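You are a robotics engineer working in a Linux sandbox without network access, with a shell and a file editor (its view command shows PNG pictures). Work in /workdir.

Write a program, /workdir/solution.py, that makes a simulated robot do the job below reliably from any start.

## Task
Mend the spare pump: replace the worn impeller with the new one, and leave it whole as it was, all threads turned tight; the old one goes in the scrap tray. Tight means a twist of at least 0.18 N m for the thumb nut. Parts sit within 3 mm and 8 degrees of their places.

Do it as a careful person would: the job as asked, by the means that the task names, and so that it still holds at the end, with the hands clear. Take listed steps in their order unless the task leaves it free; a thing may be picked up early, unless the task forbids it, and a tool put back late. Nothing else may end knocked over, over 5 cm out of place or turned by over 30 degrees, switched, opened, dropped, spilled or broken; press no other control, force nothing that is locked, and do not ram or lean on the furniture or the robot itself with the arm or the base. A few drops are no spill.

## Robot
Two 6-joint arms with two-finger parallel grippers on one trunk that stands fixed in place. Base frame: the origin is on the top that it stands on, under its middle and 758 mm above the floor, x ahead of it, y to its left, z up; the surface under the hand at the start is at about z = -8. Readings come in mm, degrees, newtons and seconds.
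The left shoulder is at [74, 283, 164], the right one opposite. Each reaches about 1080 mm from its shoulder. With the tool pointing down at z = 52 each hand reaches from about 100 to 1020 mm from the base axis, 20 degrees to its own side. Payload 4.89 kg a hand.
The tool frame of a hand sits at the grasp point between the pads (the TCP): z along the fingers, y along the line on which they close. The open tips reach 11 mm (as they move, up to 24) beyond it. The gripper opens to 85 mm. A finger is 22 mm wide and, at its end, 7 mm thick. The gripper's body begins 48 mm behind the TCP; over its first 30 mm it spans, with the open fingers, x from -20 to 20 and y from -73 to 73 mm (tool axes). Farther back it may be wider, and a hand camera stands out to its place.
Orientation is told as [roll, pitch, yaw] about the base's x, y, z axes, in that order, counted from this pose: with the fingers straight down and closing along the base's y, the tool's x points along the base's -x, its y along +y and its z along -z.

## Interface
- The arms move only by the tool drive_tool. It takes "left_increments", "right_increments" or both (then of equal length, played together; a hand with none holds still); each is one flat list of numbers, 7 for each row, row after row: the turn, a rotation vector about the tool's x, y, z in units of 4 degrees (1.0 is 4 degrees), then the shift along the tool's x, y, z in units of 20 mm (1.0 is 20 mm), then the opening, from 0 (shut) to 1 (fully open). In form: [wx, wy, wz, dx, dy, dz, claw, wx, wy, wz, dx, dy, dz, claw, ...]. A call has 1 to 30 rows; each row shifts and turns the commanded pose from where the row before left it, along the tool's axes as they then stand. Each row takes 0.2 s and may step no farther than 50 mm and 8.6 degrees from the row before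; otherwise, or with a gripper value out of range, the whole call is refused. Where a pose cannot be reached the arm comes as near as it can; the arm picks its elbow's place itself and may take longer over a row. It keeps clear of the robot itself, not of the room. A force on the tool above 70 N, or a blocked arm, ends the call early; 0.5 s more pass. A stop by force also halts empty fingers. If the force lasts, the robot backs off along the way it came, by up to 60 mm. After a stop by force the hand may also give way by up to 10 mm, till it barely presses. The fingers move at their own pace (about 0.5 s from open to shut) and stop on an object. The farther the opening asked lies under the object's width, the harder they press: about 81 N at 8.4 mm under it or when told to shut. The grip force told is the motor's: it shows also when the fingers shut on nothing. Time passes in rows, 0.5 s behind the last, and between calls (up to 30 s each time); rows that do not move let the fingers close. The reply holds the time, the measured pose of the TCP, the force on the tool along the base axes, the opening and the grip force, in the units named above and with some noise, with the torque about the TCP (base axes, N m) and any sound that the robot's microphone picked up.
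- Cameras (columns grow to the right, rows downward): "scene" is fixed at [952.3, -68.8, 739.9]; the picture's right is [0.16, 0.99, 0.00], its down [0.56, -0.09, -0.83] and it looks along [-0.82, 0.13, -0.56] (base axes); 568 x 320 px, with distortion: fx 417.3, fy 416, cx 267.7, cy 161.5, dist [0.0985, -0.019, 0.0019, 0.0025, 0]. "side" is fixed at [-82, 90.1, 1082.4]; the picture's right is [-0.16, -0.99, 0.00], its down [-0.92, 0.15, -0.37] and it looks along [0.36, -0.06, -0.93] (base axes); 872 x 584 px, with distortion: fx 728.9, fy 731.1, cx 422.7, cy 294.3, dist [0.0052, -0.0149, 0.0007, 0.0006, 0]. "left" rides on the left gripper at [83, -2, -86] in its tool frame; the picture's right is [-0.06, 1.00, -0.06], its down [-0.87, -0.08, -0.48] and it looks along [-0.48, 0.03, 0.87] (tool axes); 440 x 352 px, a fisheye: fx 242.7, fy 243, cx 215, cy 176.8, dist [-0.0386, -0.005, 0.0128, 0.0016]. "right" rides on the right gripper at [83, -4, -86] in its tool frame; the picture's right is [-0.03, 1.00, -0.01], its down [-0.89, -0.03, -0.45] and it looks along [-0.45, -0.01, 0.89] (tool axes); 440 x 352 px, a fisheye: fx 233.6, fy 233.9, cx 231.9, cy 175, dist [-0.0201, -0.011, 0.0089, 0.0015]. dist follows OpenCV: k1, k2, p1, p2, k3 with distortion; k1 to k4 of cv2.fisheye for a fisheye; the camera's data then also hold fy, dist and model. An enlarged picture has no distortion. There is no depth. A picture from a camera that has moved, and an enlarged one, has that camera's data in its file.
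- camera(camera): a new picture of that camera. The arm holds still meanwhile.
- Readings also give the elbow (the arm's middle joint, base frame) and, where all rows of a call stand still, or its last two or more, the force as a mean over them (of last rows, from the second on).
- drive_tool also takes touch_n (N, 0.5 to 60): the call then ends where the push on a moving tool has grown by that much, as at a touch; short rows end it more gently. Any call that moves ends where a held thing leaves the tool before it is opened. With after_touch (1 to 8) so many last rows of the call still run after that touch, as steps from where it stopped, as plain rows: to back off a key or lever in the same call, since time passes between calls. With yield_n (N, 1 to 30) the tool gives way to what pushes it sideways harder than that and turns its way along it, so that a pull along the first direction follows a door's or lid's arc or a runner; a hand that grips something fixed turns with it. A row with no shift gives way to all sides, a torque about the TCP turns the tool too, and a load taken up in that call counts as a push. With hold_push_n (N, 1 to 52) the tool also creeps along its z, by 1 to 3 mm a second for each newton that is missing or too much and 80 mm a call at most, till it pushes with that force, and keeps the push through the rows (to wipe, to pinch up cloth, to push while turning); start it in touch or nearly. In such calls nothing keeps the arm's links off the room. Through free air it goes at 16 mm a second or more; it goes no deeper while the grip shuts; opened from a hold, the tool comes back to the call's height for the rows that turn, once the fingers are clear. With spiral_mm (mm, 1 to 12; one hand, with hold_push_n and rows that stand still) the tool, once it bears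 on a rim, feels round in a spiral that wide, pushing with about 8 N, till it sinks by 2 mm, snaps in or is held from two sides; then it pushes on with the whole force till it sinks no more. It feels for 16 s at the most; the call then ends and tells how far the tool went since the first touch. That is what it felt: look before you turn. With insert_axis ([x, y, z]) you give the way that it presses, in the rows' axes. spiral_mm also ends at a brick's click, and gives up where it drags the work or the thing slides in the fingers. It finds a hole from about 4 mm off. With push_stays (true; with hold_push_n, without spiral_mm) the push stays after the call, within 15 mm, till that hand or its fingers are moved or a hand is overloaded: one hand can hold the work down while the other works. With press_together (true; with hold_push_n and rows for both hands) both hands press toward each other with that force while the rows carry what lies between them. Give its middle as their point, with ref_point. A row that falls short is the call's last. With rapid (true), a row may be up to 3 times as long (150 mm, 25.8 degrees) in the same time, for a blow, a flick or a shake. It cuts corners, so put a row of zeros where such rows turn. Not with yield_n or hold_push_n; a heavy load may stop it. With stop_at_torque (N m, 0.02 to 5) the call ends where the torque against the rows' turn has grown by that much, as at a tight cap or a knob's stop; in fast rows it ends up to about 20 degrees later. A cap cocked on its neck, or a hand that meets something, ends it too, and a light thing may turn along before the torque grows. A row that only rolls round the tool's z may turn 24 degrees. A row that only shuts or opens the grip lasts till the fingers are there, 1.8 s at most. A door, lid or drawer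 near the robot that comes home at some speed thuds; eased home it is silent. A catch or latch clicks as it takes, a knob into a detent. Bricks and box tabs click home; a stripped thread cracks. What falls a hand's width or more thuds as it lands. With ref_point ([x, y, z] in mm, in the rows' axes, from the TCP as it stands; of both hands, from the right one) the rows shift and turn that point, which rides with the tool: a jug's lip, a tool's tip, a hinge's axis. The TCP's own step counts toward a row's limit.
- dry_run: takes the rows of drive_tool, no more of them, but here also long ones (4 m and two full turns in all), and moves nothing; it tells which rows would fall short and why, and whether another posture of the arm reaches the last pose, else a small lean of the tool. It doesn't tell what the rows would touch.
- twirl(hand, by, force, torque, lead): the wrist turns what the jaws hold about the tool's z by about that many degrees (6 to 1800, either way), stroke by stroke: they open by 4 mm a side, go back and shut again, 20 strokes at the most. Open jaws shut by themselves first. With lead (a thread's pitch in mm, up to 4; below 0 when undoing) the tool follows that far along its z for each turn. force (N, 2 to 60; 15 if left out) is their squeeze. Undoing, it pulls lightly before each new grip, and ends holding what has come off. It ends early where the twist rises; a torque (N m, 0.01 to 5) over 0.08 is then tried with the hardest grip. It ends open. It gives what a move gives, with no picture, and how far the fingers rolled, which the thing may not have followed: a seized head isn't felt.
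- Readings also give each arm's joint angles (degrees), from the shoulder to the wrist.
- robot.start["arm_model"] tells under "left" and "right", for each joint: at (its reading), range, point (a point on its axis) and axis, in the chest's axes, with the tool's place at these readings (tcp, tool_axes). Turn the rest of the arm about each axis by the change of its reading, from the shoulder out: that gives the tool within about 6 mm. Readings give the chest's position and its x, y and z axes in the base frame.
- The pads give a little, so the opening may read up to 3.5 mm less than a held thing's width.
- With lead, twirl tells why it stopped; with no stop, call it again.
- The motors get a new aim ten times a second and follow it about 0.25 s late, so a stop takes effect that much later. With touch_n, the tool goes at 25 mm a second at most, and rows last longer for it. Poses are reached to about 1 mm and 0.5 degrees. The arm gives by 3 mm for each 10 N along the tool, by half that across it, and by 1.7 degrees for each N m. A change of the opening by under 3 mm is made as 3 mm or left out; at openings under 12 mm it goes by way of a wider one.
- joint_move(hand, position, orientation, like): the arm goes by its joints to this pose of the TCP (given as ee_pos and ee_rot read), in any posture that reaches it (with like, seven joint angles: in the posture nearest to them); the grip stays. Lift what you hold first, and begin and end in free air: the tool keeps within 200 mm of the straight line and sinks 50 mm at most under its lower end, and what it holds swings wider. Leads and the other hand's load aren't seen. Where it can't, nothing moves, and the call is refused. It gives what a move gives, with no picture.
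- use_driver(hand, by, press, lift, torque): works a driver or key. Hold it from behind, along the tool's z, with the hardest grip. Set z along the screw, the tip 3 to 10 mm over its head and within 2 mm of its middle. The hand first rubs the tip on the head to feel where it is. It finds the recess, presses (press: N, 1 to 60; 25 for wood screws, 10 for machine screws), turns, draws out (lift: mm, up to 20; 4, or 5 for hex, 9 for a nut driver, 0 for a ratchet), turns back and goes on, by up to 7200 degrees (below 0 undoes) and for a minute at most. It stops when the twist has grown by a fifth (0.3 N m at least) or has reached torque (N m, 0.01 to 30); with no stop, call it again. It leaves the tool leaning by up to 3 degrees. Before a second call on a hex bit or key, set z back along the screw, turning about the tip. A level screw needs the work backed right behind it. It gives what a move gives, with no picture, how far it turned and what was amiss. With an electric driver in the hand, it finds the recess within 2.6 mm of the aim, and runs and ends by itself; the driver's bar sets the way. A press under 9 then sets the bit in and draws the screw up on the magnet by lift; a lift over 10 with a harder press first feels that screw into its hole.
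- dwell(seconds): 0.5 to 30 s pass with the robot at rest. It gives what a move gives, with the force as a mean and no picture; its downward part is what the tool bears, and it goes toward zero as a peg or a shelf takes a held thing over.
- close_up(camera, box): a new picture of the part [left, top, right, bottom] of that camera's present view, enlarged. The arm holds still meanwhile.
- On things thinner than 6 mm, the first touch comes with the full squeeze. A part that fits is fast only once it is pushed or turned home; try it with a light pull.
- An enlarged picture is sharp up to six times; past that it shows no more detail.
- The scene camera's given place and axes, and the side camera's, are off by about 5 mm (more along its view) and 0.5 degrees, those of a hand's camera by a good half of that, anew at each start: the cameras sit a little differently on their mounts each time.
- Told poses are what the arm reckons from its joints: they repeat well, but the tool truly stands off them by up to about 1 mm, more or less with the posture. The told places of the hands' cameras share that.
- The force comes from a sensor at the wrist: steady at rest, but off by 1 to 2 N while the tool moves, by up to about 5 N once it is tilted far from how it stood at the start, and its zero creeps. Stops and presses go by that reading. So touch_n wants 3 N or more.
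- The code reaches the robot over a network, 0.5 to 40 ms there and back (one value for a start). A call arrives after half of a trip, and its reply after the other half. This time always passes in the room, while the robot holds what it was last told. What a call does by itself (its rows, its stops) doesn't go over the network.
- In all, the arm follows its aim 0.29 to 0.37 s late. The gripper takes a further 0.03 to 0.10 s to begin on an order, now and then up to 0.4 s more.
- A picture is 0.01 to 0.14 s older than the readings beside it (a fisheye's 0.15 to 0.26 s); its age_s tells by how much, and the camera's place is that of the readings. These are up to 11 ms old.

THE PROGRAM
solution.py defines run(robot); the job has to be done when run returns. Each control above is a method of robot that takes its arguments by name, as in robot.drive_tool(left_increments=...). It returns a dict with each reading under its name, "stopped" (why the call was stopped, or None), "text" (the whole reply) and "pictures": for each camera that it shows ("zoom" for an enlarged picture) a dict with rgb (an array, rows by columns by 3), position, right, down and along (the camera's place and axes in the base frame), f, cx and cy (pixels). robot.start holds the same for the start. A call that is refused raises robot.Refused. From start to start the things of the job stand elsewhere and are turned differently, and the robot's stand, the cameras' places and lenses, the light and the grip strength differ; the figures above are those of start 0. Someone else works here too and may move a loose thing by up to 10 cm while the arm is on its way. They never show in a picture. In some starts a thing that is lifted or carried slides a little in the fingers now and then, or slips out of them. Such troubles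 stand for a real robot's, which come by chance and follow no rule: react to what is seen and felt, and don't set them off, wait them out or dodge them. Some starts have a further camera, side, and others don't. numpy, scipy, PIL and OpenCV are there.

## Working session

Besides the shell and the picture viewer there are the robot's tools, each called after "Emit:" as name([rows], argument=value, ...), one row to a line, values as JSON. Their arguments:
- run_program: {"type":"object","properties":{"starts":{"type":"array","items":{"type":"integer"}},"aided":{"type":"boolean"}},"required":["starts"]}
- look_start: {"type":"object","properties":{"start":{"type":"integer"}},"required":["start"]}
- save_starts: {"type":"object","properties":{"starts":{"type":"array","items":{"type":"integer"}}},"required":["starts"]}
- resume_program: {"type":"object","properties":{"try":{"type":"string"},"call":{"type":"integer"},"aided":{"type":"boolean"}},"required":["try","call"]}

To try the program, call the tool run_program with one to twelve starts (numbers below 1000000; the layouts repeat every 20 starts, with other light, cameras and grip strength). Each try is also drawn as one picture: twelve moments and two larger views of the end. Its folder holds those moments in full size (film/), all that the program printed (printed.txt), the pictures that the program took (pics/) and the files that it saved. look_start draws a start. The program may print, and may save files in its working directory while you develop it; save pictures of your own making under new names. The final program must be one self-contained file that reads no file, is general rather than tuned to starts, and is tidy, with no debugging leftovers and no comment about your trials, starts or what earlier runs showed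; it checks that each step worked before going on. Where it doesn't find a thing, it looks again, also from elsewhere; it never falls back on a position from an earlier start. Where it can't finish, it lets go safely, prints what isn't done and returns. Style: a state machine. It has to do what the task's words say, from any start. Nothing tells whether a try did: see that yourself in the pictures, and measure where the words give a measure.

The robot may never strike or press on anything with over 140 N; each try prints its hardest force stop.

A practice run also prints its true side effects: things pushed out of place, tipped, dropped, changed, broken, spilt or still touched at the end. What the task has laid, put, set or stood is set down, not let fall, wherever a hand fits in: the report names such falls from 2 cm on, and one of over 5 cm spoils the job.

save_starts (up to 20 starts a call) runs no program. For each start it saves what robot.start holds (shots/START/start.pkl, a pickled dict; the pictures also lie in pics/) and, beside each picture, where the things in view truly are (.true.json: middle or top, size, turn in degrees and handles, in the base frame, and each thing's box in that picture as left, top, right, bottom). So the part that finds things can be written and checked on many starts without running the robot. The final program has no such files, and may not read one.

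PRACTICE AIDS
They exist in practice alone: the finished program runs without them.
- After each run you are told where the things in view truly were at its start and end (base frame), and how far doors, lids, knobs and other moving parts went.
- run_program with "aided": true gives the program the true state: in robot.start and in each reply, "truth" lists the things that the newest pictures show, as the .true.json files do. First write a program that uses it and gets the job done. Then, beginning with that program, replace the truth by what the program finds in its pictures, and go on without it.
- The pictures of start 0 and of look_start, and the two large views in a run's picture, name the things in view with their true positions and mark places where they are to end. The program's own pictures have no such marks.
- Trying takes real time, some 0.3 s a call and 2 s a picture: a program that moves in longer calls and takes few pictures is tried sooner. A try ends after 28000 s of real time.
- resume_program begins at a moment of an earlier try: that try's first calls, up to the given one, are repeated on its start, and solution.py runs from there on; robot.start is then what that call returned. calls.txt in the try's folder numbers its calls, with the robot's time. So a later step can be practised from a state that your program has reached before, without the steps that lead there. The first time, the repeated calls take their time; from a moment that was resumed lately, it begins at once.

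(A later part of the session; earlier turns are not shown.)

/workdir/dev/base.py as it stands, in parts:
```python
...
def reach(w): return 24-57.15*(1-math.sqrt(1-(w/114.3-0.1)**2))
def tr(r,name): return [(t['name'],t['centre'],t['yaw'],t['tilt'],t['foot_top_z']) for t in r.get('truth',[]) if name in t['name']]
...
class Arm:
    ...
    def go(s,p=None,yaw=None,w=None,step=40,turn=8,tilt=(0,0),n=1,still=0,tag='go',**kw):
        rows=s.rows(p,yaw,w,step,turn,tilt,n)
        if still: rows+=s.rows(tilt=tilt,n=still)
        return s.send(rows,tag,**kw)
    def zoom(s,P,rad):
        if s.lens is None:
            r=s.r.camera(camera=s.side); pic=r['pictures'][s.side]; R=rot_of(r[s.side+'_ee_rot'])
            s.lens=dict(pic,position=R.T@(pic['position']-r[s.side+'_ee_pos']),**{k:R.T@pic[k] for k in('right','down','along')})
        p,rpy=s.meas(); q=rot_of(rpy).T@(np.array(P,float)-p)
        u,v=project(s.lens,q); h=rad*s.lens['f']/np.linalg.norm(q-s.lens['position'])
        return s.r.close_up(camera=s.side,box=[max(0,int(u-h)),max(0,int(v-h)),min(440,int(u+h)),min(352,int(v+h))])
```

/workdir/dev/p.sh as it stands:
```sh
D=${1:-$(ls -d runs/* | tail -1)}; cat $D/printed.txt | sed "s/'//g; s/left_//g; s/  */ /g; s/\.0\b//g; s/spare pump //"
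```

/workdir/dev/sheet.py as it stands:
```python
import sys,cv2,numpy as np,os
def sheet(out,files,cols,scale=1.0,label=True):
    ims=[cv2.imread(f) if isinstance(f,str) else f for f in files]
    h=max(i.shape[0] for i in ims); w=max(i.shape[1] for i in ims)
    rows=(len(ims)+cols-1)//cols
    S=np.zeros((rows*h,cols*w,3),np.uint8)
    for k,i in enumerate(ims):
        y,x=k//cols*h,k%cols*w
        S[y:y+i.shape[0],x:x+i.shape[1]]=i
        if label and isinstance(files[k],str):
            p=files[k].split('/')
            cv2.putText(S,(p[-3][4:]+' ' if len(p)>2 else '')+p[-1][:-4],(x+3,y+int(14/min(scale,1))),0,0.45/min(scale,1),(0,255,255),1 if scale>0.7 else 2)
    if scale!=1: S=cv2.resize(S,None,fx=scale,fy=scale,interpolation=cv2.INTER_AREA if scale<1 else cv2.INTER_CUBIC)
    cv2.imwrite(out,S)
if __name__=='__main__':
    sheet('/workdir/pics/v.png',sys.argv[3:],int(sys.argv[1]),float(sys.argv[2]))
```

```bash
cd /workdir; D=$(ls -d runs/* | tail -1); cat $D/printed.txt | sed "s/'//g; s/left_//g; s/  */ /g; s/\.0\b//g; s/thumb nut, //g; s/spare pump //"
```

```text
go [ 450. -450. 420.] -0.1 err [-1.1 0.1 -0. ] [ 0.3 -0.2 -0. ] F [0.2, 1, 0.3] T [-0.16, 0.04, -0.01] w 85.1 0.1 t 2.4 1
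go [187. 60. 191.] -218.1 err [-0.4 0.1 0.2] [ 0. -0.2 -0.1] F [-0.1, 0.6, 0.6] T [-0.08, -0.03, 0] w 33.9 0 t 5.6 3
go [187. 60. 154.6] -218.1 err [-0.2 0. 0.6] [ 0.1 -0.2 0. ] F [0, -0.1, 0.2] T [0.02, -0.01, 0.01] w 33.9 0.1 t 7 4
go [187. 60. 154.6] -218.1 err [-0.1 0.2 0.5] [ 0.1 -0.2 0. ] F [0.05, -0.08, 0.24] T [0, 0.02, 0.01] w 33.9 0 t 8.2 4
go [187. 60. 154.6] -218.1 err [0.1 0.4 0.6] [-0.1 -0.1 0.1] F [1.07, 1.12, 0.79] T [0.02, -0.08, 0.02] w 24 26.9 t 9.8 9
pull [187. 60. 155.6] -218.1 err [ 0.2 0.4 -0.4] [ 0. -0.2 0.1] F [0.3, -0.29, -0.06] T [0.01, -0.08, 0.01] w 24 26.6 t 12 17
pull [187. 60. 156.6] -218.1 err [ 0.2 0.5 -1.4] [ 0. -0.2 0.1] F [0.25, -0.95, -5.74] T [0.02, -0.07, 0.02] w 24 26.5 t 13.4 22
pull [187. 60. 157.6] -218.1 err [ 0.1 0.5 -2.4] [ 0. -0.2 0.1] F [0.28, -1.06, -9.08] T [0.05, -0.1, 0.02] w 24 26.3 t 14.8 27
pull [187. 60. 158.6] -218.1 err [ 0.3 0.5 -3.3] [ 0. -0.2 0. ] F [0.79, -0.44, -12.1] T [0, -0.06, 0] w 24 26.7 t 16.2 32
pull [187. 60. 159.6] -218.1 err [ 0.5 0.9 -4. ] [ 0.2 -0.2 0. ] F [1.51, 0.6, -14.65] T [-0.02, 0.01, 0.02] w 24 26.6 t 17.6 37
pull [187. 60. 154.6] -218.1 err [0.1 0.1 0.5] [ 0. -0.1 0. ] F [-1.76, 2.89, -0.01] T [0.07, -0.07, 0.01] w 24 26.6 t 19 43
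grip [187. 60. 154.6] -218.1 err [0.1 0.1 0.6] [ 0. -0.1 0. ] F [-1.67, 2.94, 0.24] T [0.07, -0.04, 0.02] w 24 76.7 t 20 46
turn [187. 60. 154.6] 117.9 err [-0. 0.1 1.6] [-0.1 -0.1 -0.1] F [-1.77, 3.5, 0.47] T [0.06, 0, -0.02] w 24 76.7 t 24 62
test [187. 60. 157.3] 117.9 err [-0. 0.1 -1.1] [ 0. -0.1 -0.1] F [-0.72, 0.92, -3.66] T [-0.02, -0.05, -0.01] w 24 77.2 t 25.4 68
[([265, 112, 135], 136, 0, [126, 143]), ([187, 60, 134], -69, 0, [125, 143])] [(foot, [226, 86, 68], -146, 0, [0, 136])]
back [187. 60. 155.8] -218.1 err [0.3 0.2 0. ] [-0.1 0. 0. ] F [-0.7, -0.3, 0.5] T [0.03, -0.11, 0] w 31.7 0 t 30.3 73
grip [187. 60. 155.8] -218.1 err [0.1 0.1 0.1] [0. 0. 0.] F [-1.6, -0.75, 0.83] T [-0.04, -0.09, 0] w 24.3 29 t 31.3 76
turn [187. 60. 155.8] 117.9 err [-0. -0.1 1.1] [0. 0. 0.1] F [-0.45, -0.03, 3.47] T [0.09, -0.01, -0.02] w 24.3 29 t 35.3 91
test [187. 60. 158.5] 117.9 err [-0. -0.1 -1.5] [ 0. 0. -0.2] F [0.44, -1.38, -4.93] T [0.08, -0.02, 0.02] w 24.3 29 t 36.7 96
[([265, 112, 135], 136, 0, [126, 143]), ([187, 60, 135], -93, 0, [127, 144])] [(foot, [226, 86, 68], -146, 0, [0, 136])]
back [187. 60. 157.] -218.1 err [ 0.1 0.3 -0.1] [ 0. 0. -0.3] F [-0.4, -0.2, 0.4] T [0.03, -0.06, 0] w 32.3 0 t 40.7 100
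grip [187. 60. 157.] -218.1 err [-0. 0.1 0.1] [ 0. 0. -0.3] F [-0.82, -0.67, 0.68] T [0.02, -0.06, 0] w 24 30.9 t 41.7 102
turn [187. 60. 157.] 117.9 err [-0.1 0. 1.3] [0. 0. 0.1] F [-0.71, 0.33, 3.57] T [0.01, -0.06, -0.01] w 24 31.1 t 45.7 116
test [187. 60. 159.7] 117.9 err [-0.1 0.1 -1.4] [ 0. 0. -0.2] F [-0.09, -0.7, -2.23] T [0.01, -0.06, 0.02] w 24 31 t 47.1 120
[([265, 112, 135], 136, 0, [126, 143]), ([187, 60, 136], -117, 0, [128, 145])] [(foot, [226, 86, 68], -146, 0, [0, 136])]
back [187. 60. 158.2] -218.1 err [-0.3 -0.1 -0.3] [ 0. 0. -0.2] F [0.1, 0, 0.4] T [0, 0.01, -0.01] w 32.3 0.1 t 51.1 124
grip [187. 60. 158.2] -218.1 err [-0. 0.1 -0.1] [ 0. 0. -0.2] F [0.12, -0.01, 0.49] T [0.04, -0.07, -0.01] w 23.7 23.2 t 52.1 127
turn [187. 60. 158.2] 117.9 err [0.1 0. 1.2] [0. 0. 0.4] F [-0.83, 0.34, 3.74] T [0.06, -0.09, 0] w 23.7 23.9 t 56.1 141
test [187. 60. 160.9] 117.9 err [ 0.1 0.1 -1.4] [0. 0. 0.1] F [0.13, -1.15, -5.1] T [0.05, -0.07, 0.02] w 23.7 24 t 57.5 146
[([265, 112, 135], 136, 0, [126, 143]), ([187, 60, 138], -140, 0, [129, 146])] [(foot, [226, 86, 68], -146, 0, [0, 136])]
back [187. 60. 159.4] -218.1 err [ 0.2 -0.2 0. ] [ 0.2 0. -0.1] F [-0.2, -0.2, 0] T [0.02, -0.04, 0] w 32 0 t 61.8 151
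grip [187. 60. 159.4] -218.1 err [0.4 0. 0.1] [ 0.2 0. -0.1] F [0.59, 0.52, 0.36] T [0.04, -0.02, 0.02] w 23.7 23.8 t 62.8 154
turn [187. 60. 159.4] 117.9 err [-0. -0.3 1. ] [ 0. -0.3 0.4] F [-0.85, 0.98, 3.8] T [0.04, -0.06, 0.02] w 23.7 23.8 t 66.8 169
test [187. 60. 162.1] 117.9 err [-0. -0.3 -1.7] [ 0.1 -0.3 0.1] F [0.16, -0.92, -4.88] T [0.01, -0.05, 0.02] w 23.7 23.3 t 68.2 174
[([265, 112, 135], 136, 0, [126, 143]), ([187, 60, 139], -165, 0, [130, 147])] [(foot, [226, 86, 68], -146, 0, [0, 136])]
back [187. 60. 160.6] -218.1 err [ 0.2 0. -0.1] [-0.2 -0.2 -0.3] F [-0.2, -0.4, 0.3] T [0.06, -0.03, 0.01] w 32 0 t 72.2 178
grip [187. 60. 160.6] -218.1 err [-0. -0.2 0. ] [-0.1 -0.2 -0.2] F [-1.01, -1.32, 0.74] T [0.01, -0.08, 0.01] w 24 26.4 t 73.2 181
turn [187. 60. 160.6] 117.9 err [-0. 0. 1.3] [-0.2 0.1 0. ] F [-0.58, 0.36, 3.48] T [0.03, -0.02, -0.01] w 24 26.3 t 77.2 194
test [187. 60. 163.3] 117.9 err [-0. 0. -1.4] [-0.1 0.1 -0.2] F [0.26, -1.16, -4.73] T [0.01, -0.07, 0.02] w 24 26.1 t 78.6 200
[([265, 112, 135], 136, 0, [126, 143]), ([187, 60, 140], 171, 0, [131, 148])] [(foot, [226, 86, 68], -146, 0, [0, 136])]
back [187. 60. 161.8] -218.1 err [0.2 0.3 0.1] [-0.2 -0.2 -0.4] F [-0.3, -0.3, 0.5] T [0.04, -0.08, 0] w 32.3 0 t 82.6 204
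grip [187. 60. 161.8] -218.1 err [0.1 0.1 0.2] [-0.1 -0.2 0.1] F [-0.85, -0.62, 0.5] T [-0.03, -0.09, 0] w 24.3 32 t 83.6 207
turn [187. 60. 161.8] 117.9 err [ 0.3 -0.3 1.1] [-0.1 0. 0.3] F [-0.68, 0.31, 3.39] T [0.06, -0.02, 0.02] w 24.3 31.4 t 87.6 222
test [187. 60. 164.5] 117.9 err [0.2 0. 0.3] [-0.1 0. 0. ] F [-0.16, -0.12, -0.38] T [-0.03, -0.04, 0] w 24.3 31.3 t 89 228
[([265, 112, 135], 136, 0, [126, 143]), ([187, 60, 143], 147, 0, [134, 151])] [(foot, [226, 86, 68], -146, 0, [0, 136])]
go [187. 60. 184.5] 117.9 err [-0. -0.1 0.2] [-0.1 0. 0. ] F [-0.1, -0.2, -0.4] T [0.01, -0.04, -0.01] w 24.3 31.3 t 90.4 231
go [330. 230. 200.] -90 err [0. 0.5 0.3] [ 0. -0.1 -0.1] F [-0.1, -0.7, -0.6] T [0.09, -0.05, 0.02] w 24.3 31.5 t 92.8 233
go [330. 230. 45.] -90 err [-0.4 0. 0.1] [ 0.2 0. -0.1] F [-0.4, -0.5, -0.2] T [0.06, -0.05, 0.02] w 24.3 31.9 t 94.2 234
go [330. 230. 20.] -90 err [ 0.6 -0.3 10.3] [ 0.2 0. -0.1] F [0.1, -0.4, 0.6] T [0.04, -0.07, 0] w 24.3 31.4 t 96.3 237
 STOP stopped in row 8 (left hand): the force on the tool changed by as much as was asked; the commanded pose now lies on the rows line, as far along as th
go [330.6 229.7 30.3] -90.1 err [-0.1 0. -0.2] [-0.3 0.1 -0. ] F [-0.3, -0.4, 0.3] T [0.04, -0.05, 0.02] w 40.3 0 t 97.1 238
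go [330. 230. 200.] -90.1 err [0.2 0.5 0.2] [-0.2 0.1 0. ] F [-0.4, -0.4, 0.1] T [0.04, -0.08, 0] w 40.3 0 t 98.7 239
go [265. 112. 193.] -203.2 err [-0.1 0.8 -0.1] [ 0. 0. -0.3] F [-0.4, -0.3, 0.4] T [0.03, -0.06, 0.01] w 34.4 0 t 100.3 240
go [265. 112. 156.6] -203.2 err [ 0.4 0.7 -0.3] [ 0.1 -0.1 0. ] F [-0.7, -0.3, 0.2] T [0.04, -0.1, 0.02] w 34.4 0 t 101.7 241
go [265. 112. 156.6] -203.2 err [ 0.4 0.6 -0.1] [0.1 0. 0. ] F [-0.71, -0.33, 0.32] T [0.05, -0.11, 0.02] w 34.4 0 t 102.9 241
go [265. 112. 156.6] -203.2 err [0.3 0.3 0.1] [ 0.2 0. -0.1] F [-0.91, -2.51, 0.54] T [0, -0.07, 0.03] w 24 24.4 t 104.5 246
grip [265. 112. 156.6] -203.2 err [0.3 0.3 0.1] [ 0.2 0. -0.1] F [-0.5, -0.78, 0.63] T [0.01, -0.08, 0] w 24 75.8 t 105.3 249
turn [265. 112. 156.6] 132.8 err [0.2 0.3 1.2] [0.1 0.2 0.3] F [-1.71, -3.24, 3.21] T [0.09, -0.07, 0] w 24 75.8 t 109.3 265
test [265. 112. 159.3] 132.8 err [ 0.2 0.3 -1.5] [0.1 0.2 0.3] F [-0.73, -4.41, -2.26] T [0.04, -0.12, 0] w 24 75.7 t 110.7 270
[([265, 112, 136], 113, 0, [127, 144]), ([330, 229, 8], -61, 0, [0, 17])] [(foot, [226, 86, 68], -146, 0, [0, 136])]
back [265. 112. 157.8] -203.2 err [ 0.5 0.9 -0.4] [ 0. -0.3 0. ] F [-0.3, 0, 0.7] T [-0.01, -0.05, 0] w 32.3 0 t 114.9 274
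grip [265. 112. 157.8] -203.2 err [ 0.3 0.5 -0.3] [ 0. -0.4 0. ] F [-1.21, -1.43, 0.64] T [-0.06, -0.04, 0] w 23.7 26.6 t 115.9 277
turn [265. 112. 157.8] 132.8 err [ 0.2 -0. 1. ] [0. 0. 0.2] F [-1.75, -0.04, 3.15] T [0.03, -0.2, 0.01] w 23.7 26.7 t 119.9 295
test [265. 112. 160.5] 132.8 err [ 0.2 -0. -1.7] [0. 0. 0.] F [-0.16, -1.02, -5.59] T [0.03, -0.16, 0] w 23.7 26.7 t 121.3 301
[([265, 112, 137], 89, 0, [128, 146]), ([330, 229, 8], -61, 0, [0, 17])] [(foot, [226, 86, 68], -146, 0, [0, 136])]
back [265. 112. 159.] -203.2 err [ 0.4 0.3 -0.2] [ 0.1 -0.3 0. ] F [-0.1, -0.3, 0.2] T [0.02, -0.02, 0.01] w 32 0 t 125.3 305
grip [265. 112. 159.] -203.2 err [ 0.4 0.1 -0.1] [ 0.1 -0.3 0. ] F [-0.54, -0.72, 0.6] T [0.04, -0.06, 0] w 24 26.2 t 126.3 307
turn [265. 112. 159.] 132.8 err [0.1 0.2 1.1] [0. 0. 0.2] F [-1.43, 0.37, 3.31] T [0.06, -0.11, -0.01] w 24 26 t 130.3 322
test [265. 112. 161.7] 132.8 err [ 0.1 0.2 -1.6] [0. 0. 0.] F [0, -0.8, -5.33] T [0.02, -0.13, 0.03] w 24 26.6 t 131.7 326
[([265, 112, 138], 65, 0, [130, 147]), ([330, 229, 8], -61, 0, [0, 17])] [(foot, [226, 86, 68], -146, 0, [0, 136])]
back [265. 112. 160.2] -203.2 err [0.4 0.5 0. ] [-0.2 0. -0.1] F [-0.4, -0.2, 0.6] T [0.02, -0.05, 0.02] w 32 0 t 135.7 331
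grip [265. 112. 160.2] -203.2 err [0.3 0.3 0.2] [-0.1 -0.3 -0.1] F [-0.75, -1.14, 0.65] T [0.05, -0.08, 0.02] w 24.3 31.5 t 136.7 335
turn [265. 112. 160.2] 132.8 err [0.1 0.1 1.4] [-0.1 0. 0. ] F [-1.94, -0.45, 3.11] T [0.19, -0.39, 0.01] w 24.3 31.5 t 140.7 354
test [265. 112. 162.9] 132.8 err [ 0.2 0.1 -1.3] [ 0. -0.1 -0.3] F [-0.74, -1.22, -2.61] T [0.3, -0.5, 0] w 24.3 31.1 t 142.1 359
[([265, 112, 139], 40, 0, [131, 148]), ([330, 229, 8], -61, 0, [0, 17])] [(foot, [226, 86, 68], -146, 0, [0, 136])]
back [265. 112. 161.4] -203.2 err [0.2 0.2 0. ] [-0.1 0. 0. ] F [-0.6, -0.3, 0.8] T [0.03, -0.1, 0.01] w 32.3 0 t 146.2 363
grip [265. 112. 161.4] -203.2 err [0.2 0.2 0.1] [-0.1 0. 0. ] F [-0.45, -0.07, 1.04] T [0.02, -0.11, 0.01] w 24 31 t 147.2 366
turn [265. 112. 161.4] 132.8 err [0.3 0.3 1.2] [0. 0. 0.3] F [-1.24, 0.11, 3.15] T [0.09, -0.12, -0.02] w 24 30.8 t 151.2 382
test [265. 112. 164.1] 132.8 err [ 0.3 0.3 -1.5] [0. 0. 0.1] F [-0.3, -0.8, -2.48] T [0.07, -0.09, 0.02] w 24 31.3 t 152.6 387
[([265, 112, 141], 16, 0, [132, 149]), ([330, 229, 8], -61, 0, [0, 17])] [(foot, [226, 86, 68], -146, 0, [0, 136])]
back [265. 112. 162.6] -203.2 err [0.4 0.7 0. ] [ 0.2 -0.2 -0.3] F [-0.3, -0.1, 0.2] T [0, -0.05, 0.02] w 32.3 0.1 t 156.4 390
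grip [265. 112. 162.6] -203.2 err [0.4 0.6 0.1] [ 0.2 -0.2 0.1] F [-0.43, -0.39, 0.43] T [0, -0.08, 0] w 24 23.9 t 157.4 393
turn [265. 112. 162.6] 132.8 err [0.3 0.7 0.3] [ 0.1 0.1 -0.2] F [-0.11, -0.52, 0.69] T [0.12, -0.04, 0.02] w 24 24.9 t 161.4 408
test [265. 112. 165.3] 132.8 err [ 0.1 0.7 -0.6] [ 0.1 0.1 -0.3] F [-0.66, -0.67, -0.27] T [0.1, -0.13, 0.02] w 24 25.8 t 162.8 413
[([265, 113, 143], -8, 0, [134, 151]), ([330, 229, 8], -61, 0, [0, 17])] [(foot, [226, 86, 68], -146, 0, [0, 136])]
go [265. 112. 185.3] 132.8 err [ 0.2 0.7 -0.1] [ 0.1 0.1 -0.3] F [-0.2, -0.6, -0.5] T [0.08, -0.05, 0.01] w 24 24.5 t 164.2 415
go [270. 230. 200.] -90 err [0.5 0.6 0.3] [-0.3 0. 0.1] F [-0.4, -0.6, -0.1] T [0.09, -0.08, 0.02] w 24 23.9 t 166.8 418
go [270. 230. 45.] -90 err [-0.6 0.6 0.3] [-0.2 0. 0.2] F [-0.3, -0.2, 0.2] T [0.01, -0.05, 0.01] w 24 24.9 t 168.2 419
go [270. 230. 20.] -90 err [-0.8 0.5 10.3] [-0.3 0. 0.2] F [-0.5, -0.6, 1.2] T [0.07, -0.04, 0.01] w 24 24.2 t 170.2 422
 STOP stopped in row 7 (left hand): the force on the tool changed by as much as was asked; the commanded pose now lies on the rows line, as far along as th
go [269.2 230.5 30.3] -89.8 err [0.3 0. 0. ] [ 0.2 -0.1 0. ] F [-0.6, -0.3, 0.9] T [0.03, -0.08, 0.02] w 40 0 t 171.6 424
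go [270. 230. 200.] -89.8 err [-0.1 0.5 -0.1] [ 0.3 -0.1 0. ] F [-0.4, -0.7, 0.2] T [0.1, -0.06, 0] w 40 0 t 173.2 424
```

```bash
cd /workdir; cat > dev/e4.py <<'E'
def run(robot):
    a=Arm(robot,'left'); b=Arm(robot,'right')
    C=np.array([226,86,0.]); Y=-146
    # the other hand looks from the side at what is lifted
    b.go([330,-150,300],60)
    b.go([250,-30,175],100,tilt=(0,-62))
    def look(z,rad):
        a.go(C+[0,0,max(z+50,165)],-56,w=85,still=2,tag='look')
        r=a.zoom(C+[0,0,z],rad); print([t for t in tr(r,'') if abs(t[1][0]-226)<5 and abs(t[1][1]-86)<5])
        a.go(C+[83*.56,-83*.83,max(z+30,160)],-56,w=85,still=2,tag='look')
        r=a.zoom(C+[0,0,z],rad)
    def move(tipz,w,yaw,dest,foot):
        a.go(C+[0,0,190],yaw,w=w+16)
        z=tipz+reach(w)
        a.go(C+[0,0,z],step=15)
        a.go(w=w-5,still=2,tag='grip')
        a.go(C+[0,0,z+40],step=5,touch_n=15,still=3,tag='lift')
        a.go(C+[0,0,z+190-foot],still=3,tag='up')
        a.zoom(C+[0,0,tipz+190-foot],max(w*0.9,30)); b.zoom(C+[0,0,205],max(w*0.9,30))
        a.go([*dest,220],-90)
        a.go([*dest,z-foot+10]); a.go([*dest,z-foot-5],touch_n=4,step=3,tag='set'); a.go(w=w+16); a.go([*dest,200])
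    look(130,70)
    move(113,52,Y,(330,140),102)
    look(108,35)
    move(90,50,Y+25,(210,230),73)
    look(95,30)
    move(91,17,Y+25,(280,-20),74)
    look(79,35)
    move(61,50,Y+25,(170,-10),45)
    look(70,30)
    move(63,17,Y+25,(270,-80),46)
    look(70,45)
    b.go([250,-30,140],100,tilt=(0,-50))
    b.zoom(C+[0,0,80],70)
    r=robot.camera(camera='side'); print(r['truth'])
E
cat dev/base.py dev/e4.py > solution.py; cat > dev/p.sh <<'E'
D=${1:-$(ls -d runs/* | tail -1)}; cat $D/printed.txt | sed "s/'//g; s/left_//g; s/  */ /g; s/\.0\b//g; s/spare pump //"
E
```

```text
(no output)
```

Emit:
resume_program(try="005_start0", call=90, aided=true)

```text
start 0: the program crashed; ended at 181 s after 4 calls; force stops 0; side effects: none; picture: runs/006_start0/film.png
truly, at the start (base frame, mm): spare pump foot middle [226.0, 86.0, 68.0], turned -146.0 degrees; impeller middle [204.0, -75.0, 13.0], turned 151.0 degrees; stage bowl middle [226.0, 86.0, 62.0], turned -146.0 degrees; stage bowl middle [226.0, 86.0, 91.0], turned -146.0 degrees; pump head middle [226.0, 86.0, 125.0], turned -146.0 degrees; thumb nut middle [265.0, 112.0, 135.0], turned 136.0 degrees; thumb nut middle [187.0, 60.0, 133.0], turned -44.0 degrees; scrap top [119.0, -225.0, 4.0], turned 80.0 degrees; spare pump leaflet middle [429.0, -286.0, 118.0], turned -107.0 degrees; grey primer tin middle [577.0, 124.0, 63.0], turned -66.0 degrees
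truly, at the end (base frame, mm): spare pump foot middle [226.0, 86.0, 68.0], turned -146.0 degrees; impeller middle [204.0, -76.0, 13.0], turned 151.0 degrees; stage bowl middle [226.0, 86.0, 62.0], turned -146.0 degrees; stage bowl middle [226.0, 86.0, 90.0], turned -146.0 degrees; pump head middle [226.0, 86.0, 125.0], turned -146.0 degrees; thumb nut middle [269.0, 230.0, 8.0], turned 130.0 degrees; thumb nut middle [330.0, 229.0, 8.0], turned -61.0 degrees; scrap top [119.0, -225.0, 4.0], turned 80.0 degrees; pump parts board middle [240.0, 60.0, -4.0], turned -106.0 degrees; scrap tray middle [119.0, -225.0, 13.0], turned 80.0 degrees; spare pump leaflet middle [429.0, -286.0, 118.0], turned -107.0 degrees; grey primer tin middle [577.0, 124.0, 63.0], turned -66.0 degrees
go [ 330. -150.  300.] 60.0 err [ 0.8 -0.1  0. ] [-0.2  0.1 -0.3] F [0.1, -0.3, -0.1] T [0.07, 0.01, 0.0] w 85.1 0.1 t 176.4 381
go [250. -30. 175.] 100.0 err [ 0.6 -0.5  0.6] [-0.6  0.2  0.6] F [0.1, -0.1, 0.0] T [0.05, 0.01, 0.07] w 85.1 0.1 t 179.0 382
look [226.  86. 180.] -56.0 err [-0.1 -0.2 -0.3] [-0.1  0.4 -0.3] F [-0.44, -1.09, 0.4] T [0.05, -0.04, 0.01] w 84.8 0.2 t 181.0 383
Traceback (most recent call last):
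  File "solution.py", line 82, in run
    look(130,70)
    ~~~~^^^^^^^^
  File "solution.py", line 69, in look
    r=a.zoom(C+[0,0,z],rad); print([t for t in tr(r,'') if abs(t[1][0]-226)<5 and abs(t[1][1]-86)<5])
  File "solution.py", line 56, in zoom
    r=s.r.camera(camera=s.side); pic=r['pictures'][s.side]; R=rot_of(r[s.side+'_ee_rot'])
                                                                     ~^^^^^^^^^^^^^^^^^^
KeyError: 'left_ee_rot'
```

```bash
cd /workdir; sh dev/p.sh | grep -v "^go\|^look" | cut -c1-420; D=$(ls -d runs/* | tail -1); python3 dev/sheet.py 6 0.72 $D/pics/*zoom.png
```

```text
Traceback (most recent call last):
 File "solution.py", line 82, in run
 look(130,70)
 ~~~~^^^^^^^^
 File "solution.py", line 69, in look
 r=a.zoom(C+[0,0,z],rad); print([t for t in tr(r,) if abs(t[1][0]-226)<5 and abs(t[1][1]-86)<5])
 File "solution.py", line 56, in zoom
 r=s.r.camera(camera=s.side); pic=r[pictures][s.side]; R=rot_of(r[s.side+_ee_rot])
 ~^^^^^^^^^^^^^^^^^^
KeyError: ee_rot[ WARN:0@0.007] global loadsave.cpp:275 findDecoder imread_('runs/006_start0/pics/*zoom.png'): can't open/read file: check file path/integrity
Traceback (most recent call last):
  File "/workdir/dev/sheet.py", line 16, in <module>
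    sheet('/workdir/pics/v.png',sys.argv[3:],int(sys.argv[1]),float(sys.argv[2]))
    ~~~~~^^^^^^^^^^^^^^^^^^^^^^^^^^^^^^^^^^^^^^^^^^^^^^^^^^^^^^^^^^^^^^^^^^^^^^^^
  File "/workdir/dev/sheet.py", line 4, in sheet
    h=max(i.shape[0] for i in ims); w=max(i.shape[1] for i in ims)
  File "/workdir/dev/sheet.py", line 4, in <genexpr>
    h=max(i.shape[0] for i in ims); w=max(i.shape[1] for i in ims)
          ^^^^^^^
AttributeError: 'NoneType' object has no attribute 'shape'
```

View /workdir/pics/v.png

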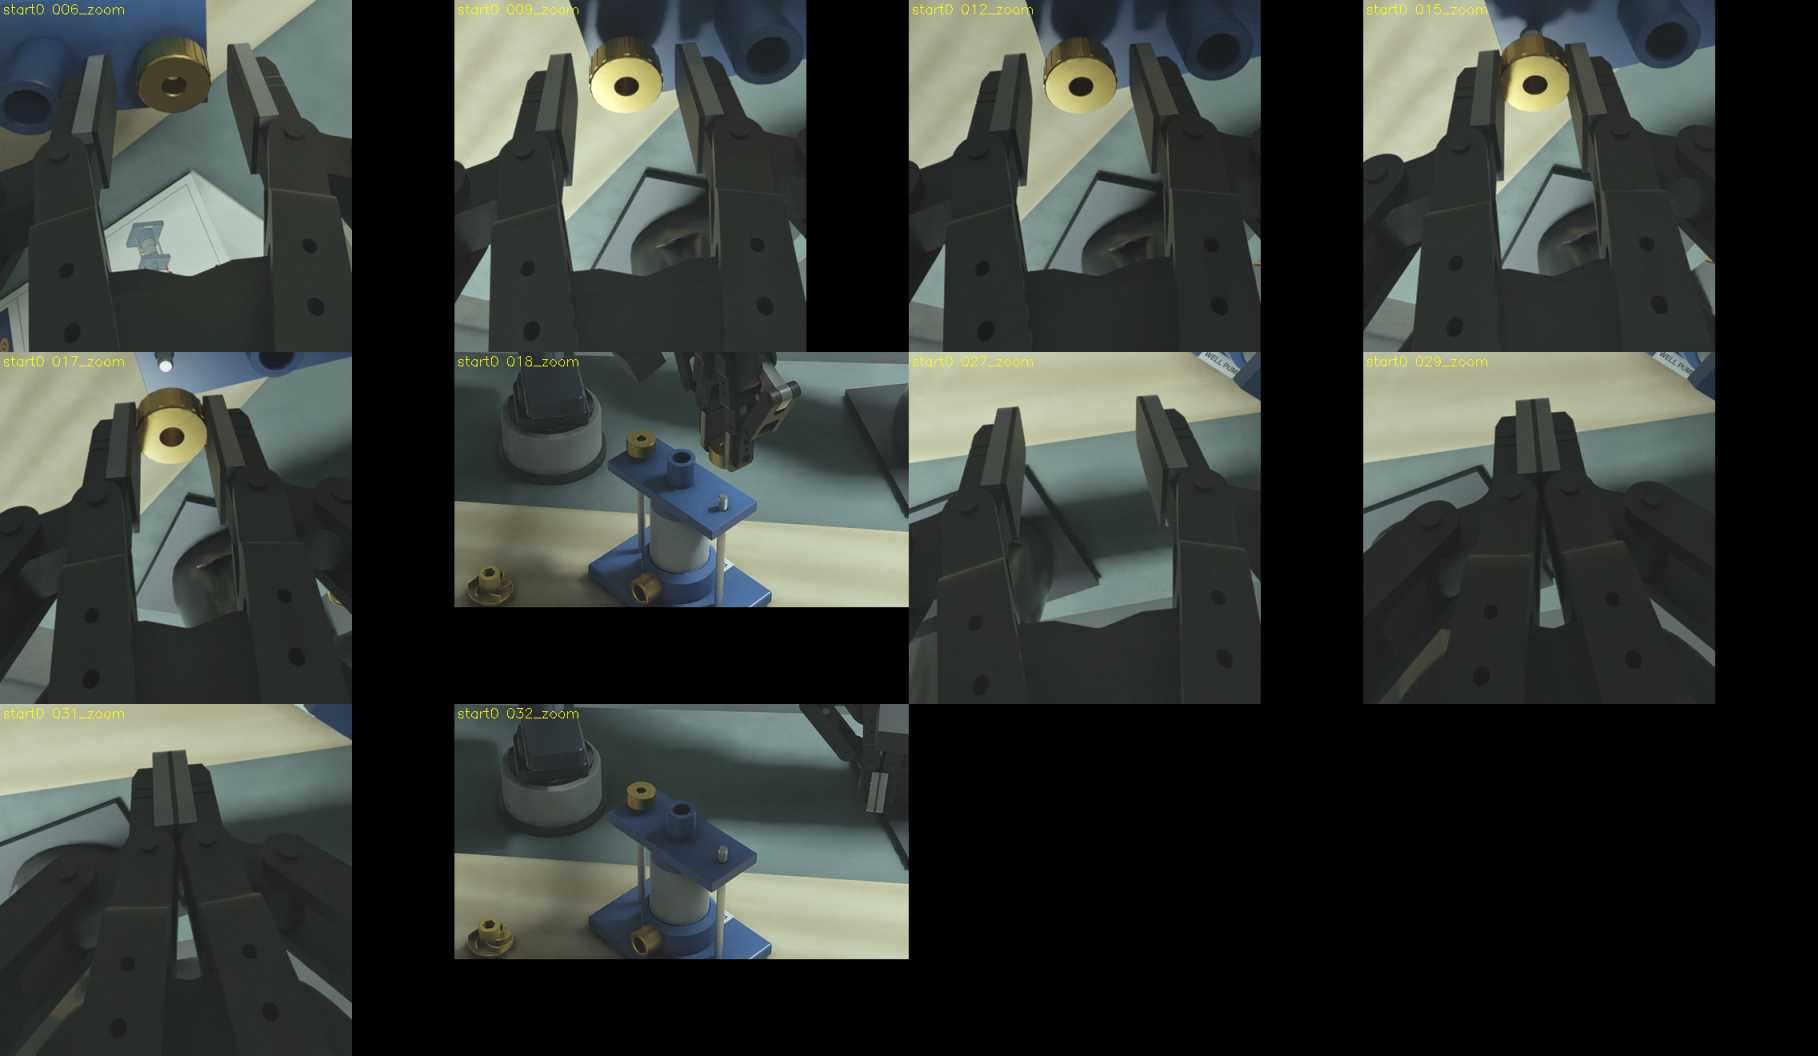

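```bash
cd /workdir; rm -f pics/v.png; sed -i "s/R=rot_of(r\[s.side+'_ee_rot'\])/R=rot_of(s.get('ee_rot'))/; s/pic\['position'\]-r\[s.side+'_ee_pos'\]/pic['position']-s.get('ee_pos')/" dev/base.py; cat dev/base.py dev/e4.py > solution.py
```

```text
(no output)
```

Emit:
resume_program(try="005_start0", call=90, aided=true)

```text
start 0: the program crashed; ended at 180 s after 5 calls; force stops 0; side effects: none; picture: runs/007_start0/film.png
truly, at the start (base frame, mm): spare pump foot middle [226.0, 86.0, 68.0], turned -146.0 degrees; impeller middle [204.0, -75.0, 13.0], turned 151.0 degrees; stage bowl middle [226.0, 86.0, 62.0], turned -146.0 degrees; stage bowl middle [226.0, 86.0, 91.0], turned -146.0 degrees; pump head middle [226.0, 86.0, 125.0], turned -146.0 degrees; thumb nut middle [265.0, 112.0, 135.0], turned 136.0 degrees; thumb nut middle [187.0, 60.0, 133.0], turned -44.0 degrees; scrap top [119.0, -225.0, 4.0], turned 80.0 degrees; spare pump leaflet middle [429.0, -286.0, 118.0], turned -107.0 degrees; grey primer tin middle [577.0, 124.0, 63.0], turned -66.0 degrees
truly, at the end (base frame, mm): spare pump foot middle [226.0, 86.0, 68.0], turned -146.0 degrees; impeller middle [204.0, -76.0, 13.0], turned 151.0 degrees; stage bowl middle [226.0, 86.0, 62.0], turned -146.0 degrees; stage bowl middle [226.0, 86.0, 90.0], turned -146.0 degrees; pump head middle [226.0, 86.0, 125.0], turned -146.0 degrees; thumb nut middle [269.0, 230.0, 8.0], turned 130.0 degrees; thumb nut middle [330.0, 229.0, 8.0], turned -61.0 degrees; scrap top [119.0, -225.0, 4.0], turned 80.0 degrees; pump parts board middle [240.0, 60.0, -4.0], turned -106.0 degrees; scrap tray middle [119.0, -225.0, 13.0], turned 80.0 degrees; spare pump leaflet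 middle [429.0, -286.0, 118.0], turned -107.0 degrees; grey primer tin middle [577.0, 124.0, 63.0], turned -66.0 degrees
go [ 330. -150.  300.] 60.0 err [0.1 0.5 0.1] [-0.1 -0.  -0. ] F [0.6, 0.4, -0.1] T [-0.04, 0.07, -0.01] w 85.1 0.1 t 175.7 1
go [250. -30. 175.] 100.0 err [-0.5  0.3  0.3] [-0.6  0.1  0.4] F [-0.8, -0.9, 0.6] T [0.04, -0.06, -0.06] w 85.1 0.1 t 178.3 3
look [226.  86. 180.] -56.0 err [-0.6 -0.1 -0.3] [-0.1  0.4 -0.3] F [-0.47, -1.14, 0.32] T [0.07, -0.06, 0.01] w 84.8 0.2 t 180.3 4
Traceback (most recent call last):
  File "solution.py", line 82, in run
    look(130,70)
    ~~~~^^^^^^^^
  File "solution.py", line 69, in look
    r=a.zoom(C+[0,0,z],rad); print([t for t in tr(r,'') if abs(t[1][0]-226)<5 and abs(t[1][1]-86)<5])
                                               ~~^^^^^^
  File "solution.py", line 9, in tr
    def tr(r,name): return [(t['name'],t['centre'],t['yaw'],t['tilt'],t['foot_top_z']) for t in r.get('truth',[]) if name in t['name']]
                                       ~^^^^^^^^^^
KeyError: 'centre'
```

```bash
cd /workdir; sh dev/p.sh | grep -v "^go\|^look" | cut -c1-420; D=$(ls -d runs/* | tail -1); python3 dev/sheet.py 6 0.72 $D/pics/*zoom.png
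```

```text
Traceback (most recent call last):
 File "solution.py", line 82, in run
 look(130,70)
 ~~~~^^^^^^^^
 File "solution.py", line 69, in look
 r=a.zoom(C+[0,0,z],rad); print([t for t in tr(r,) if abs(t[1][0]-226)<5 and abs(t[1][1]-86)<5])
 ~~^^^^^^
 File "solution.py", line 9, in tr
 def tr(r,name): return [(t[name],t[centre],t[yaw],t[tilt],t[foot_top_z]) for t in r.get(truth,[]) if name in t[name]]
 ~^^^^^^^^^^
KeyError: centre
```

```bash
cd /workdir; sed -i "s/if name in t\['name'\]\]/if name in t['name'] and 'centre' in t]/" dev/base.py; cat dev/base.py dev/e4.py > solution.py
```

```text
(no output)
```

Emit:
resume_program(try="005_start0", call=90, aided=true)

```text
start 0: the program ran to its end; ended at 287 s after 91 calls; force stops 2, the hardest at 115 N; side effects: wp worn was dropped, not set down; picture: runs/008_start0/film.png
truly, at the start (base frame, mm): spare pump foot middle [226.0, 86.0, 68.0], turned -146.0 degrees; impeller middle [204.0, -75.0, 13.0], turned 151.0 degrees; stage bowl middle [226.0, 86.0, 62.0], turned -146.0 degrees; stage bowl middle [226.0, 86.0, 91.0], turned -146.0 degrees; pump head middle [226.0, 86.0, 125.0], turned -146.0 degrees; thumb nut middle [265.0, 112.0, 135.0], turned 136.0 degrees; thumb nut middle [187.0, 60.0, 133.0], turned -44.0 degrees; scrap top [119.0, -225.0, 4.0], turned 80.0 degrees; spare pump leaflet middle [429.0, -286.0, 118.0], turned -107.0 degrees; grey primer tin middle [577.0, 124.0, 63.0], turned -66.0 degrees
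truly, at the end (base frame, mm): spare pump foot middle [226.0, 86.0, 68.0], turned -146.0 degrees; impeller middle [201.0, -76.0, 13.0], turned 152.0 degrees; stage bowl middle [171.0, -10.0, 17.0], turned -116.0 degrees; impeller middle [270.0, -13.0, 13.0], turned -122.0 degrees; stage bowl middle [210.0, 231.0, 17.0], turned -116.0 degrees; pump head middle [329.0, 140.0, 24.0], turned -90.0 degrees; thumb nut middle [269.0, 230.0, 8.0], turned 130.0 degrees; thumb nut middle [331.0, 229.0, 8.0], turned -61.0 degrees; worn impeller middle [234.0, -96.0, 19.0], turned 170.0 degrees; scrap top [119.0, -225.0, 4.0], turned 80.0 degrees; pump parts board middle [240.0, 60.0, -4.0], turned -106.0 degrees; scrap tray middle [119.0, -225.0, 13.0], turned 80.0 degrees; spare pump leaflet middle [429.0, -286.0, 118.0], turned -107.0 degrees; grey primer tin middle [577.0, 124.0, 63.0], turned -66.0 degrees
05
go [270. -80. 200.] -90.0 err [1.5 1.4 2.4] [ 0.3 -0.2  0.2] F [-0.3, 2.7, 7.0] T [0.03, -0.16, 0.07] w 33.3 1.0 t 282.8 105
look [226.  86. 165.] -56.0 err [ 0.7  0.6 -1.4] [-0.1 -0.3 -0.1] F [-0.45, 0.35, 0.4] T [0.04, -0.1, 0.01] w 85.1 0.0 t 284.8 107
[('spare pump foot', [226.0, 86.0, 68.0], -146.0, 0, [0.0, 136.0])]
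look [272.5  17.1 160. ] -56.0 err [ 0.7  0.3 -0.9] [-0.1 -0.2 -0.2] F [-0.38, -0.9, 0.53] T [0.03, -0.09, 0.03] w 85.1 0.0 t 286.4 108
go [250. -30. 140.] 100.0 err [  2.2 -13.3 -36.2] [ 9.4 -1.5 -8.8] F [-0.9, 0.0, 0.9] T [-0.07, -0.09, -0.04] w 85.1 0.1 t 287.4 109
   SHORT
[{'name': 'spare pump foot', 'centre': [226.0, 86.0, 68.0], 'size': [135.0, 95.0, 137.0], 'yaw': -146.0, 'tilt': 0, 'foot_top_z': [0.0, 136.0]}, {'name': 'impeller', 'centre': [201.0, -76.0, 13.0], 'size': [39.0, 39.0, 27.0], 'yaw': 152.0, 'tilt': 0, 'foot_top_z': [0.0, 27.0]}, {'name': 'stage bowl', 'centre': [171.0, -10.0, 17.0], 'size': [50.0, 50.0, 34.0], 'yaw': -116.0, 'tilt': 0, 'foot_top_z': [0.0, 34.0]}, {'name': 'impeller', 'centre': [270.0, -13.0, 13.0], 'size': [39.0, 39.0, 27.0], 'yaw': -122.0, 'tilt': 0, 'foot_top_z': [0.0, 27.0]}, {'name': 'stage bowl', 'centre': [210.0, 231.0, 17.0], 'size': [50.0, 50.0, 34.0], 'yaw': -116.0, 'tilt': 0, 'foot_top_z': [0.0, 34.0]}, {'name': 'pump head', 'centre': [329.0, 140.0, 24.0], 'size': [121.0, 52.0, 46.0], 'yaw': -90.0, 'tilt': 3, 'foot_top_z': [-2.0, 51.0]}, {'name': 'thumb nut', 'centre': [269.0, 230.0, 8.0], 'size': [24.0, 24.0, 17.0], 'yaw': 130.0, 'tilt': 0, 'foot_top_z': [0.0, 17.0]}, {'name': 'thumb nut', 'centre': [331.0, 229.0, 8.0], 'size': [24.0, 24.0, 17.0], 'yaw': -61.0, 'tilt': 0, 'foot_top_z': [0.0, 17.0]}, {'name': 'worn impeller', 'centre': [234.0, -96.0, 19.0], 'size': [39.0, 39.0, 27.0], 'yaw': 170.0, 'tilt': 53, 'foot_top_z': [-11.0, 49.0]}, {'name': 'scrap', 'top': [119.0, -225.0, 4.0], 'size': [83.0, 83.0], 'yaw': 80.0}, {'name': 'pump parts board', 'centre': [240.0, 60.0, -4.0], 'size': [741.0, 239.0, 8.0], 'yaw': -106.0, 'tilt': 0, 'foot_top_z': [-8.0, 0.0]}, {'name': 'scrap tray', 'centre': [119.0, -225.0, 13.0], 'size':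 [88.0, 88.0, 26.0], 'yaw': 80.0, 'tilt': 0, 'foot_top_z': [0.0, 26.0]}, {'name': 'spare pump leaflet', 'centre': [429.0, -286.0, 118.0], 'size': [400.0, 184.0, 253.0], 'yaw': -107.0, 'tilt': 0, 'foot_top_z': [-8.0, 245.0]}, {'name': 'grey primer tin', 'centre': [577.0, 124.0, 63.0], 'size': [105.0, 105.0, 143.0], 'yaw': -66.0, 'tilt': 0, 'foot_top_z': [-8.0, 135.0]}]
```

```bash
cd /workdir; sh dev/p.sh | grep -v "^go\|^look" | cut -c1-420; D=$(ls -d runs/* | tail -1); python3 dev/sheet.py 6 0.72 $D/pics/*zoom.png
```

```text
[(foot, [226, 86, 68], -146, 0, [0, 136]), (stage bowl, [226, 86, 62], -146, 0, [45, 79]), (stage bowl, [226, 86, 90], -146, 0, [73, 108]), (pump head, [226, 86, 125], -146, 0, [102, 148])]
grip [226. 86. 133.3] -146 err [-0.4 0.2 -0.3] [-0.1 0.2 -0.1] F [-0.73, -0.04, 1.55] T [0.03, -0.09, 0.01] w 52.5 39 t 188.5 13
lift [226. 86. 173.3] -146 err [-0.4 0.1 -1.3] [-0.2 0.2 -0.1] F [-0.31, -0.22, -2.61] T [0.01, -0.06, 0] w 52.5 38.2 t 191.5 17
up [226. 86. 221.3] -146 err [-0.1 -0.4 -1. ] [-0.2 -0.1 -0.1] F [-0.77, -0.25, -2.3] T [0.06, -0.07, 0] w 52.5 38.6 t 193.1 18
set [330. 140. 26.3] -90 err [-0.6 -1. 8.7] [-0.4 0.1 -0.1] F [-0.5, -0.4, -1.6] T [0.01, -0.07, 0.02] w 52.5 38.5 t 198.1 25
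 STOP stopped in row 4 (left hand): the force on the tool changed by as much as was asked; the commanded pose now lies on the rows line, as far along as th
[(foot, [226, 86, 68], -146, 0, [0, 136]), (stage bowl, [226, 86, 62], -146, 0, [45, 80]), (impeller, [226, 86, 87], -146, 0, [73, 101]), (stage bowl, [226, 86, 91], -146, 0, [73, 108])]
grip [226. 86. 110.6] -121 err [-0.5 0.9 -0.5] [ 0. 0.1 -0.2] F [-0.25, -0.44, 1.05] T [0.04, -0.02, 0.01] w 50.4 39.9 t 210.4 36
lift [226. 86. 150.6] -121 err [-1.1 1.4 -1.1] [ 0. 0.1 -0.1] F [-0.33, -0.59, -0.5] T [0.12, -0.01, 0] w 50.4 39.2 t 213.2 39
up [226. 86. 227.6] -121 err [-0.9 1.3 -1.1] [ 0. 0.1 -0.1] F [-0.62, -0.3, 0.28] T [0.08, -0.01, 0] w 50.4 39 t 214.8 40
set [210. 230. 32.6] -90 err [0.3 0.9 5.7] [ 0.2 -0.1 -0.3] F [-0.2, -0.2, -0.1] T [0.03, -0.03, 0.01] w 50.4 39.3 t 219.2 45
[(foot, [226, 86, 68], -146, 0, [0, 136]), (stage bowl, [226, 86, 62], -146, 0, [45, 80]), (impeller, [226, 86, 87], -146, 0, [73, 101])]
grip [226. 86. 114.9] -121 err [0. 0.9 6. ] [0.3 0.3 0.1] F [0.06, -0.99, 1.38] T [0.09, -0.07, 0.03] w 17.3 39.5 t 231.3 54
lift [226. 86. 154.9] -121 err [ 0.2 0.8 -31. ] [0.4 0.3 0.1] F [-1.3, 0.1, 5.3] T [0.07, -0.09, 0.02] w 17.3 39.6 t 232.5 57
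 STOP stopped in row 4 (left hand): the force on the tool changed by as much as was asked; the commanded pose now lies on the rows line, as far along as th
up [226. 86. 230.9] -120.9 err [ 0. 0.8 -1.8] [-0. -0.2 0. ] F [-0.37, -0.25, 0.81] T [0.09, 0, 0.01] w 17.3 39 t 234.3 60
 STOP stopped in row 4 (right hand): the force on the tool passed its limit at 87 N (the readings are from after the stop) (hand on the other arm); the comm
set [280. -20. 35.9] -89.9 err [ -5. -3.8 131.3] [ 0.9 -0.5 -0.1] F [-0.1, -0.3, -0.4] T [0.06, 0.02, 0.03] w 17.6 41.9 t 238.1 64
 STOP stopped in row 3 (left hand): the force on the tool changed by as much as was asked (hand on the other arm); the commanded pose now lies on the rows 
[(foot, [226, 86, 68], -146, 0, [0, 136]), (stage bowl, [225, 87, 62], -147, 0, [45, 80]), (worn impeller, [225, 87, 59], -146, 0, [45, 72])]
grip [226. 86. 81.6] -121 err [-0.3 0.3 0.2] [0.2 0.4 0.5] F [-0.23, -0.16, 1.08] T [0, -0.06, 0.02] w 50.4 39.3 t 249.9 72
lift [226. 86. 121.6] -121 err [-0.4 0.7 0.2] [0.2 0.4 0.5] F [-0.11, -0.33, 0.03] T [0.03, 0.01, 0.01] w 50.4 39.4 t 252.8 75
up [226. 86. 226.6] -121 err [-0.4 0.6 -0.1] [0. 0.2 0.5] F [-0.55, -0.26, 0.18] T [0.05, -0.02, 0.01] w 50.4 39.5 t 254.6 76
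set [170. -10. 31.6] -90 err [0.4 0.4 5. ] [0. 0.1 0.2] F [-0.8, -0.9, 1.1] T [0.14, -0.1, 0.02] w 50.4 39.4 t 259.3 82
 STOP stopped in row 6 (left hand): the force on the tool changed by as much as was asked; the commanded pose now lies on the rows line, as far along as th
[(foot, [226, 86, 68], -146, 0, [0, 136]), (worn impeller, [225, 87, 59], -146, 0, [45, 72])]
grip [226. 86. 86.9] -121 err [-0.8 -0.3 0.1] [0.1 0.1 0.2] F [-1.25, 0.39, 0.99] T [0.01, -0.04, 0.03] w 16.8 31.8 t 271.9 91
lift [226. 86. 126.9] -121 err [-0.7 -0.1 -1.6] [0.1 0. 0.1] F [-0.79, -1.6, -5.25] T [0.04, -0.02, 0.01] w 16.8 32.2 t 274.7 96
up [226. 86. 230.9] -121 err [-1.1 -0.2 0.6] [0.1 0.1 0.1] F [-0.42, -0.12, 0.55] T [0.05, -0.03, 0.01] w 16.8 31.4 t 276.5 98
 SHORT
 STOP stopped in row 3 (left hand): the force on the tool passed its limit at 115 N (the readings are from after the stop); the commanded pose is now the me
set [270. -80. 35.9] -90 err [ -3.7 5.1 178. ] [-1. 2.4 0. ] F [-1.6, 3.2, 4.1] T [0.14, 0.02, 0.01] w 16.3 35.3 t 280.7 103
 STOP stopped in row 3 (left hand): the force on the tool changed by as much as was asked; the commanded pose now lies on the rows line, as far along as th
[(foot, [226, 86, 68], -146, 0, [0, 136])]
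 SHORT
[{name: foot, centre: [226, 86, 68], size: [135, 95, 137], yaw: -146, tilt: 0, foot_top_z: [0, 136]}, {name: impeller, centre: [201, -76, 13], size: [39, 39, 27], yaw: 152, tilt: 0, foot_top_z: [0, 27]}, {name: stage bowl, centre: [171, -10, 17], size: [50, 50, 34], yaw: -116, tilt: 0, foot_top_z: [0, 34]}, {name: impeller, centre: [270, -13, 13], size: [39, 39, 27], yaw: -122, tilt: 0, foot_top_z: [0, 27]}, {name: s
```

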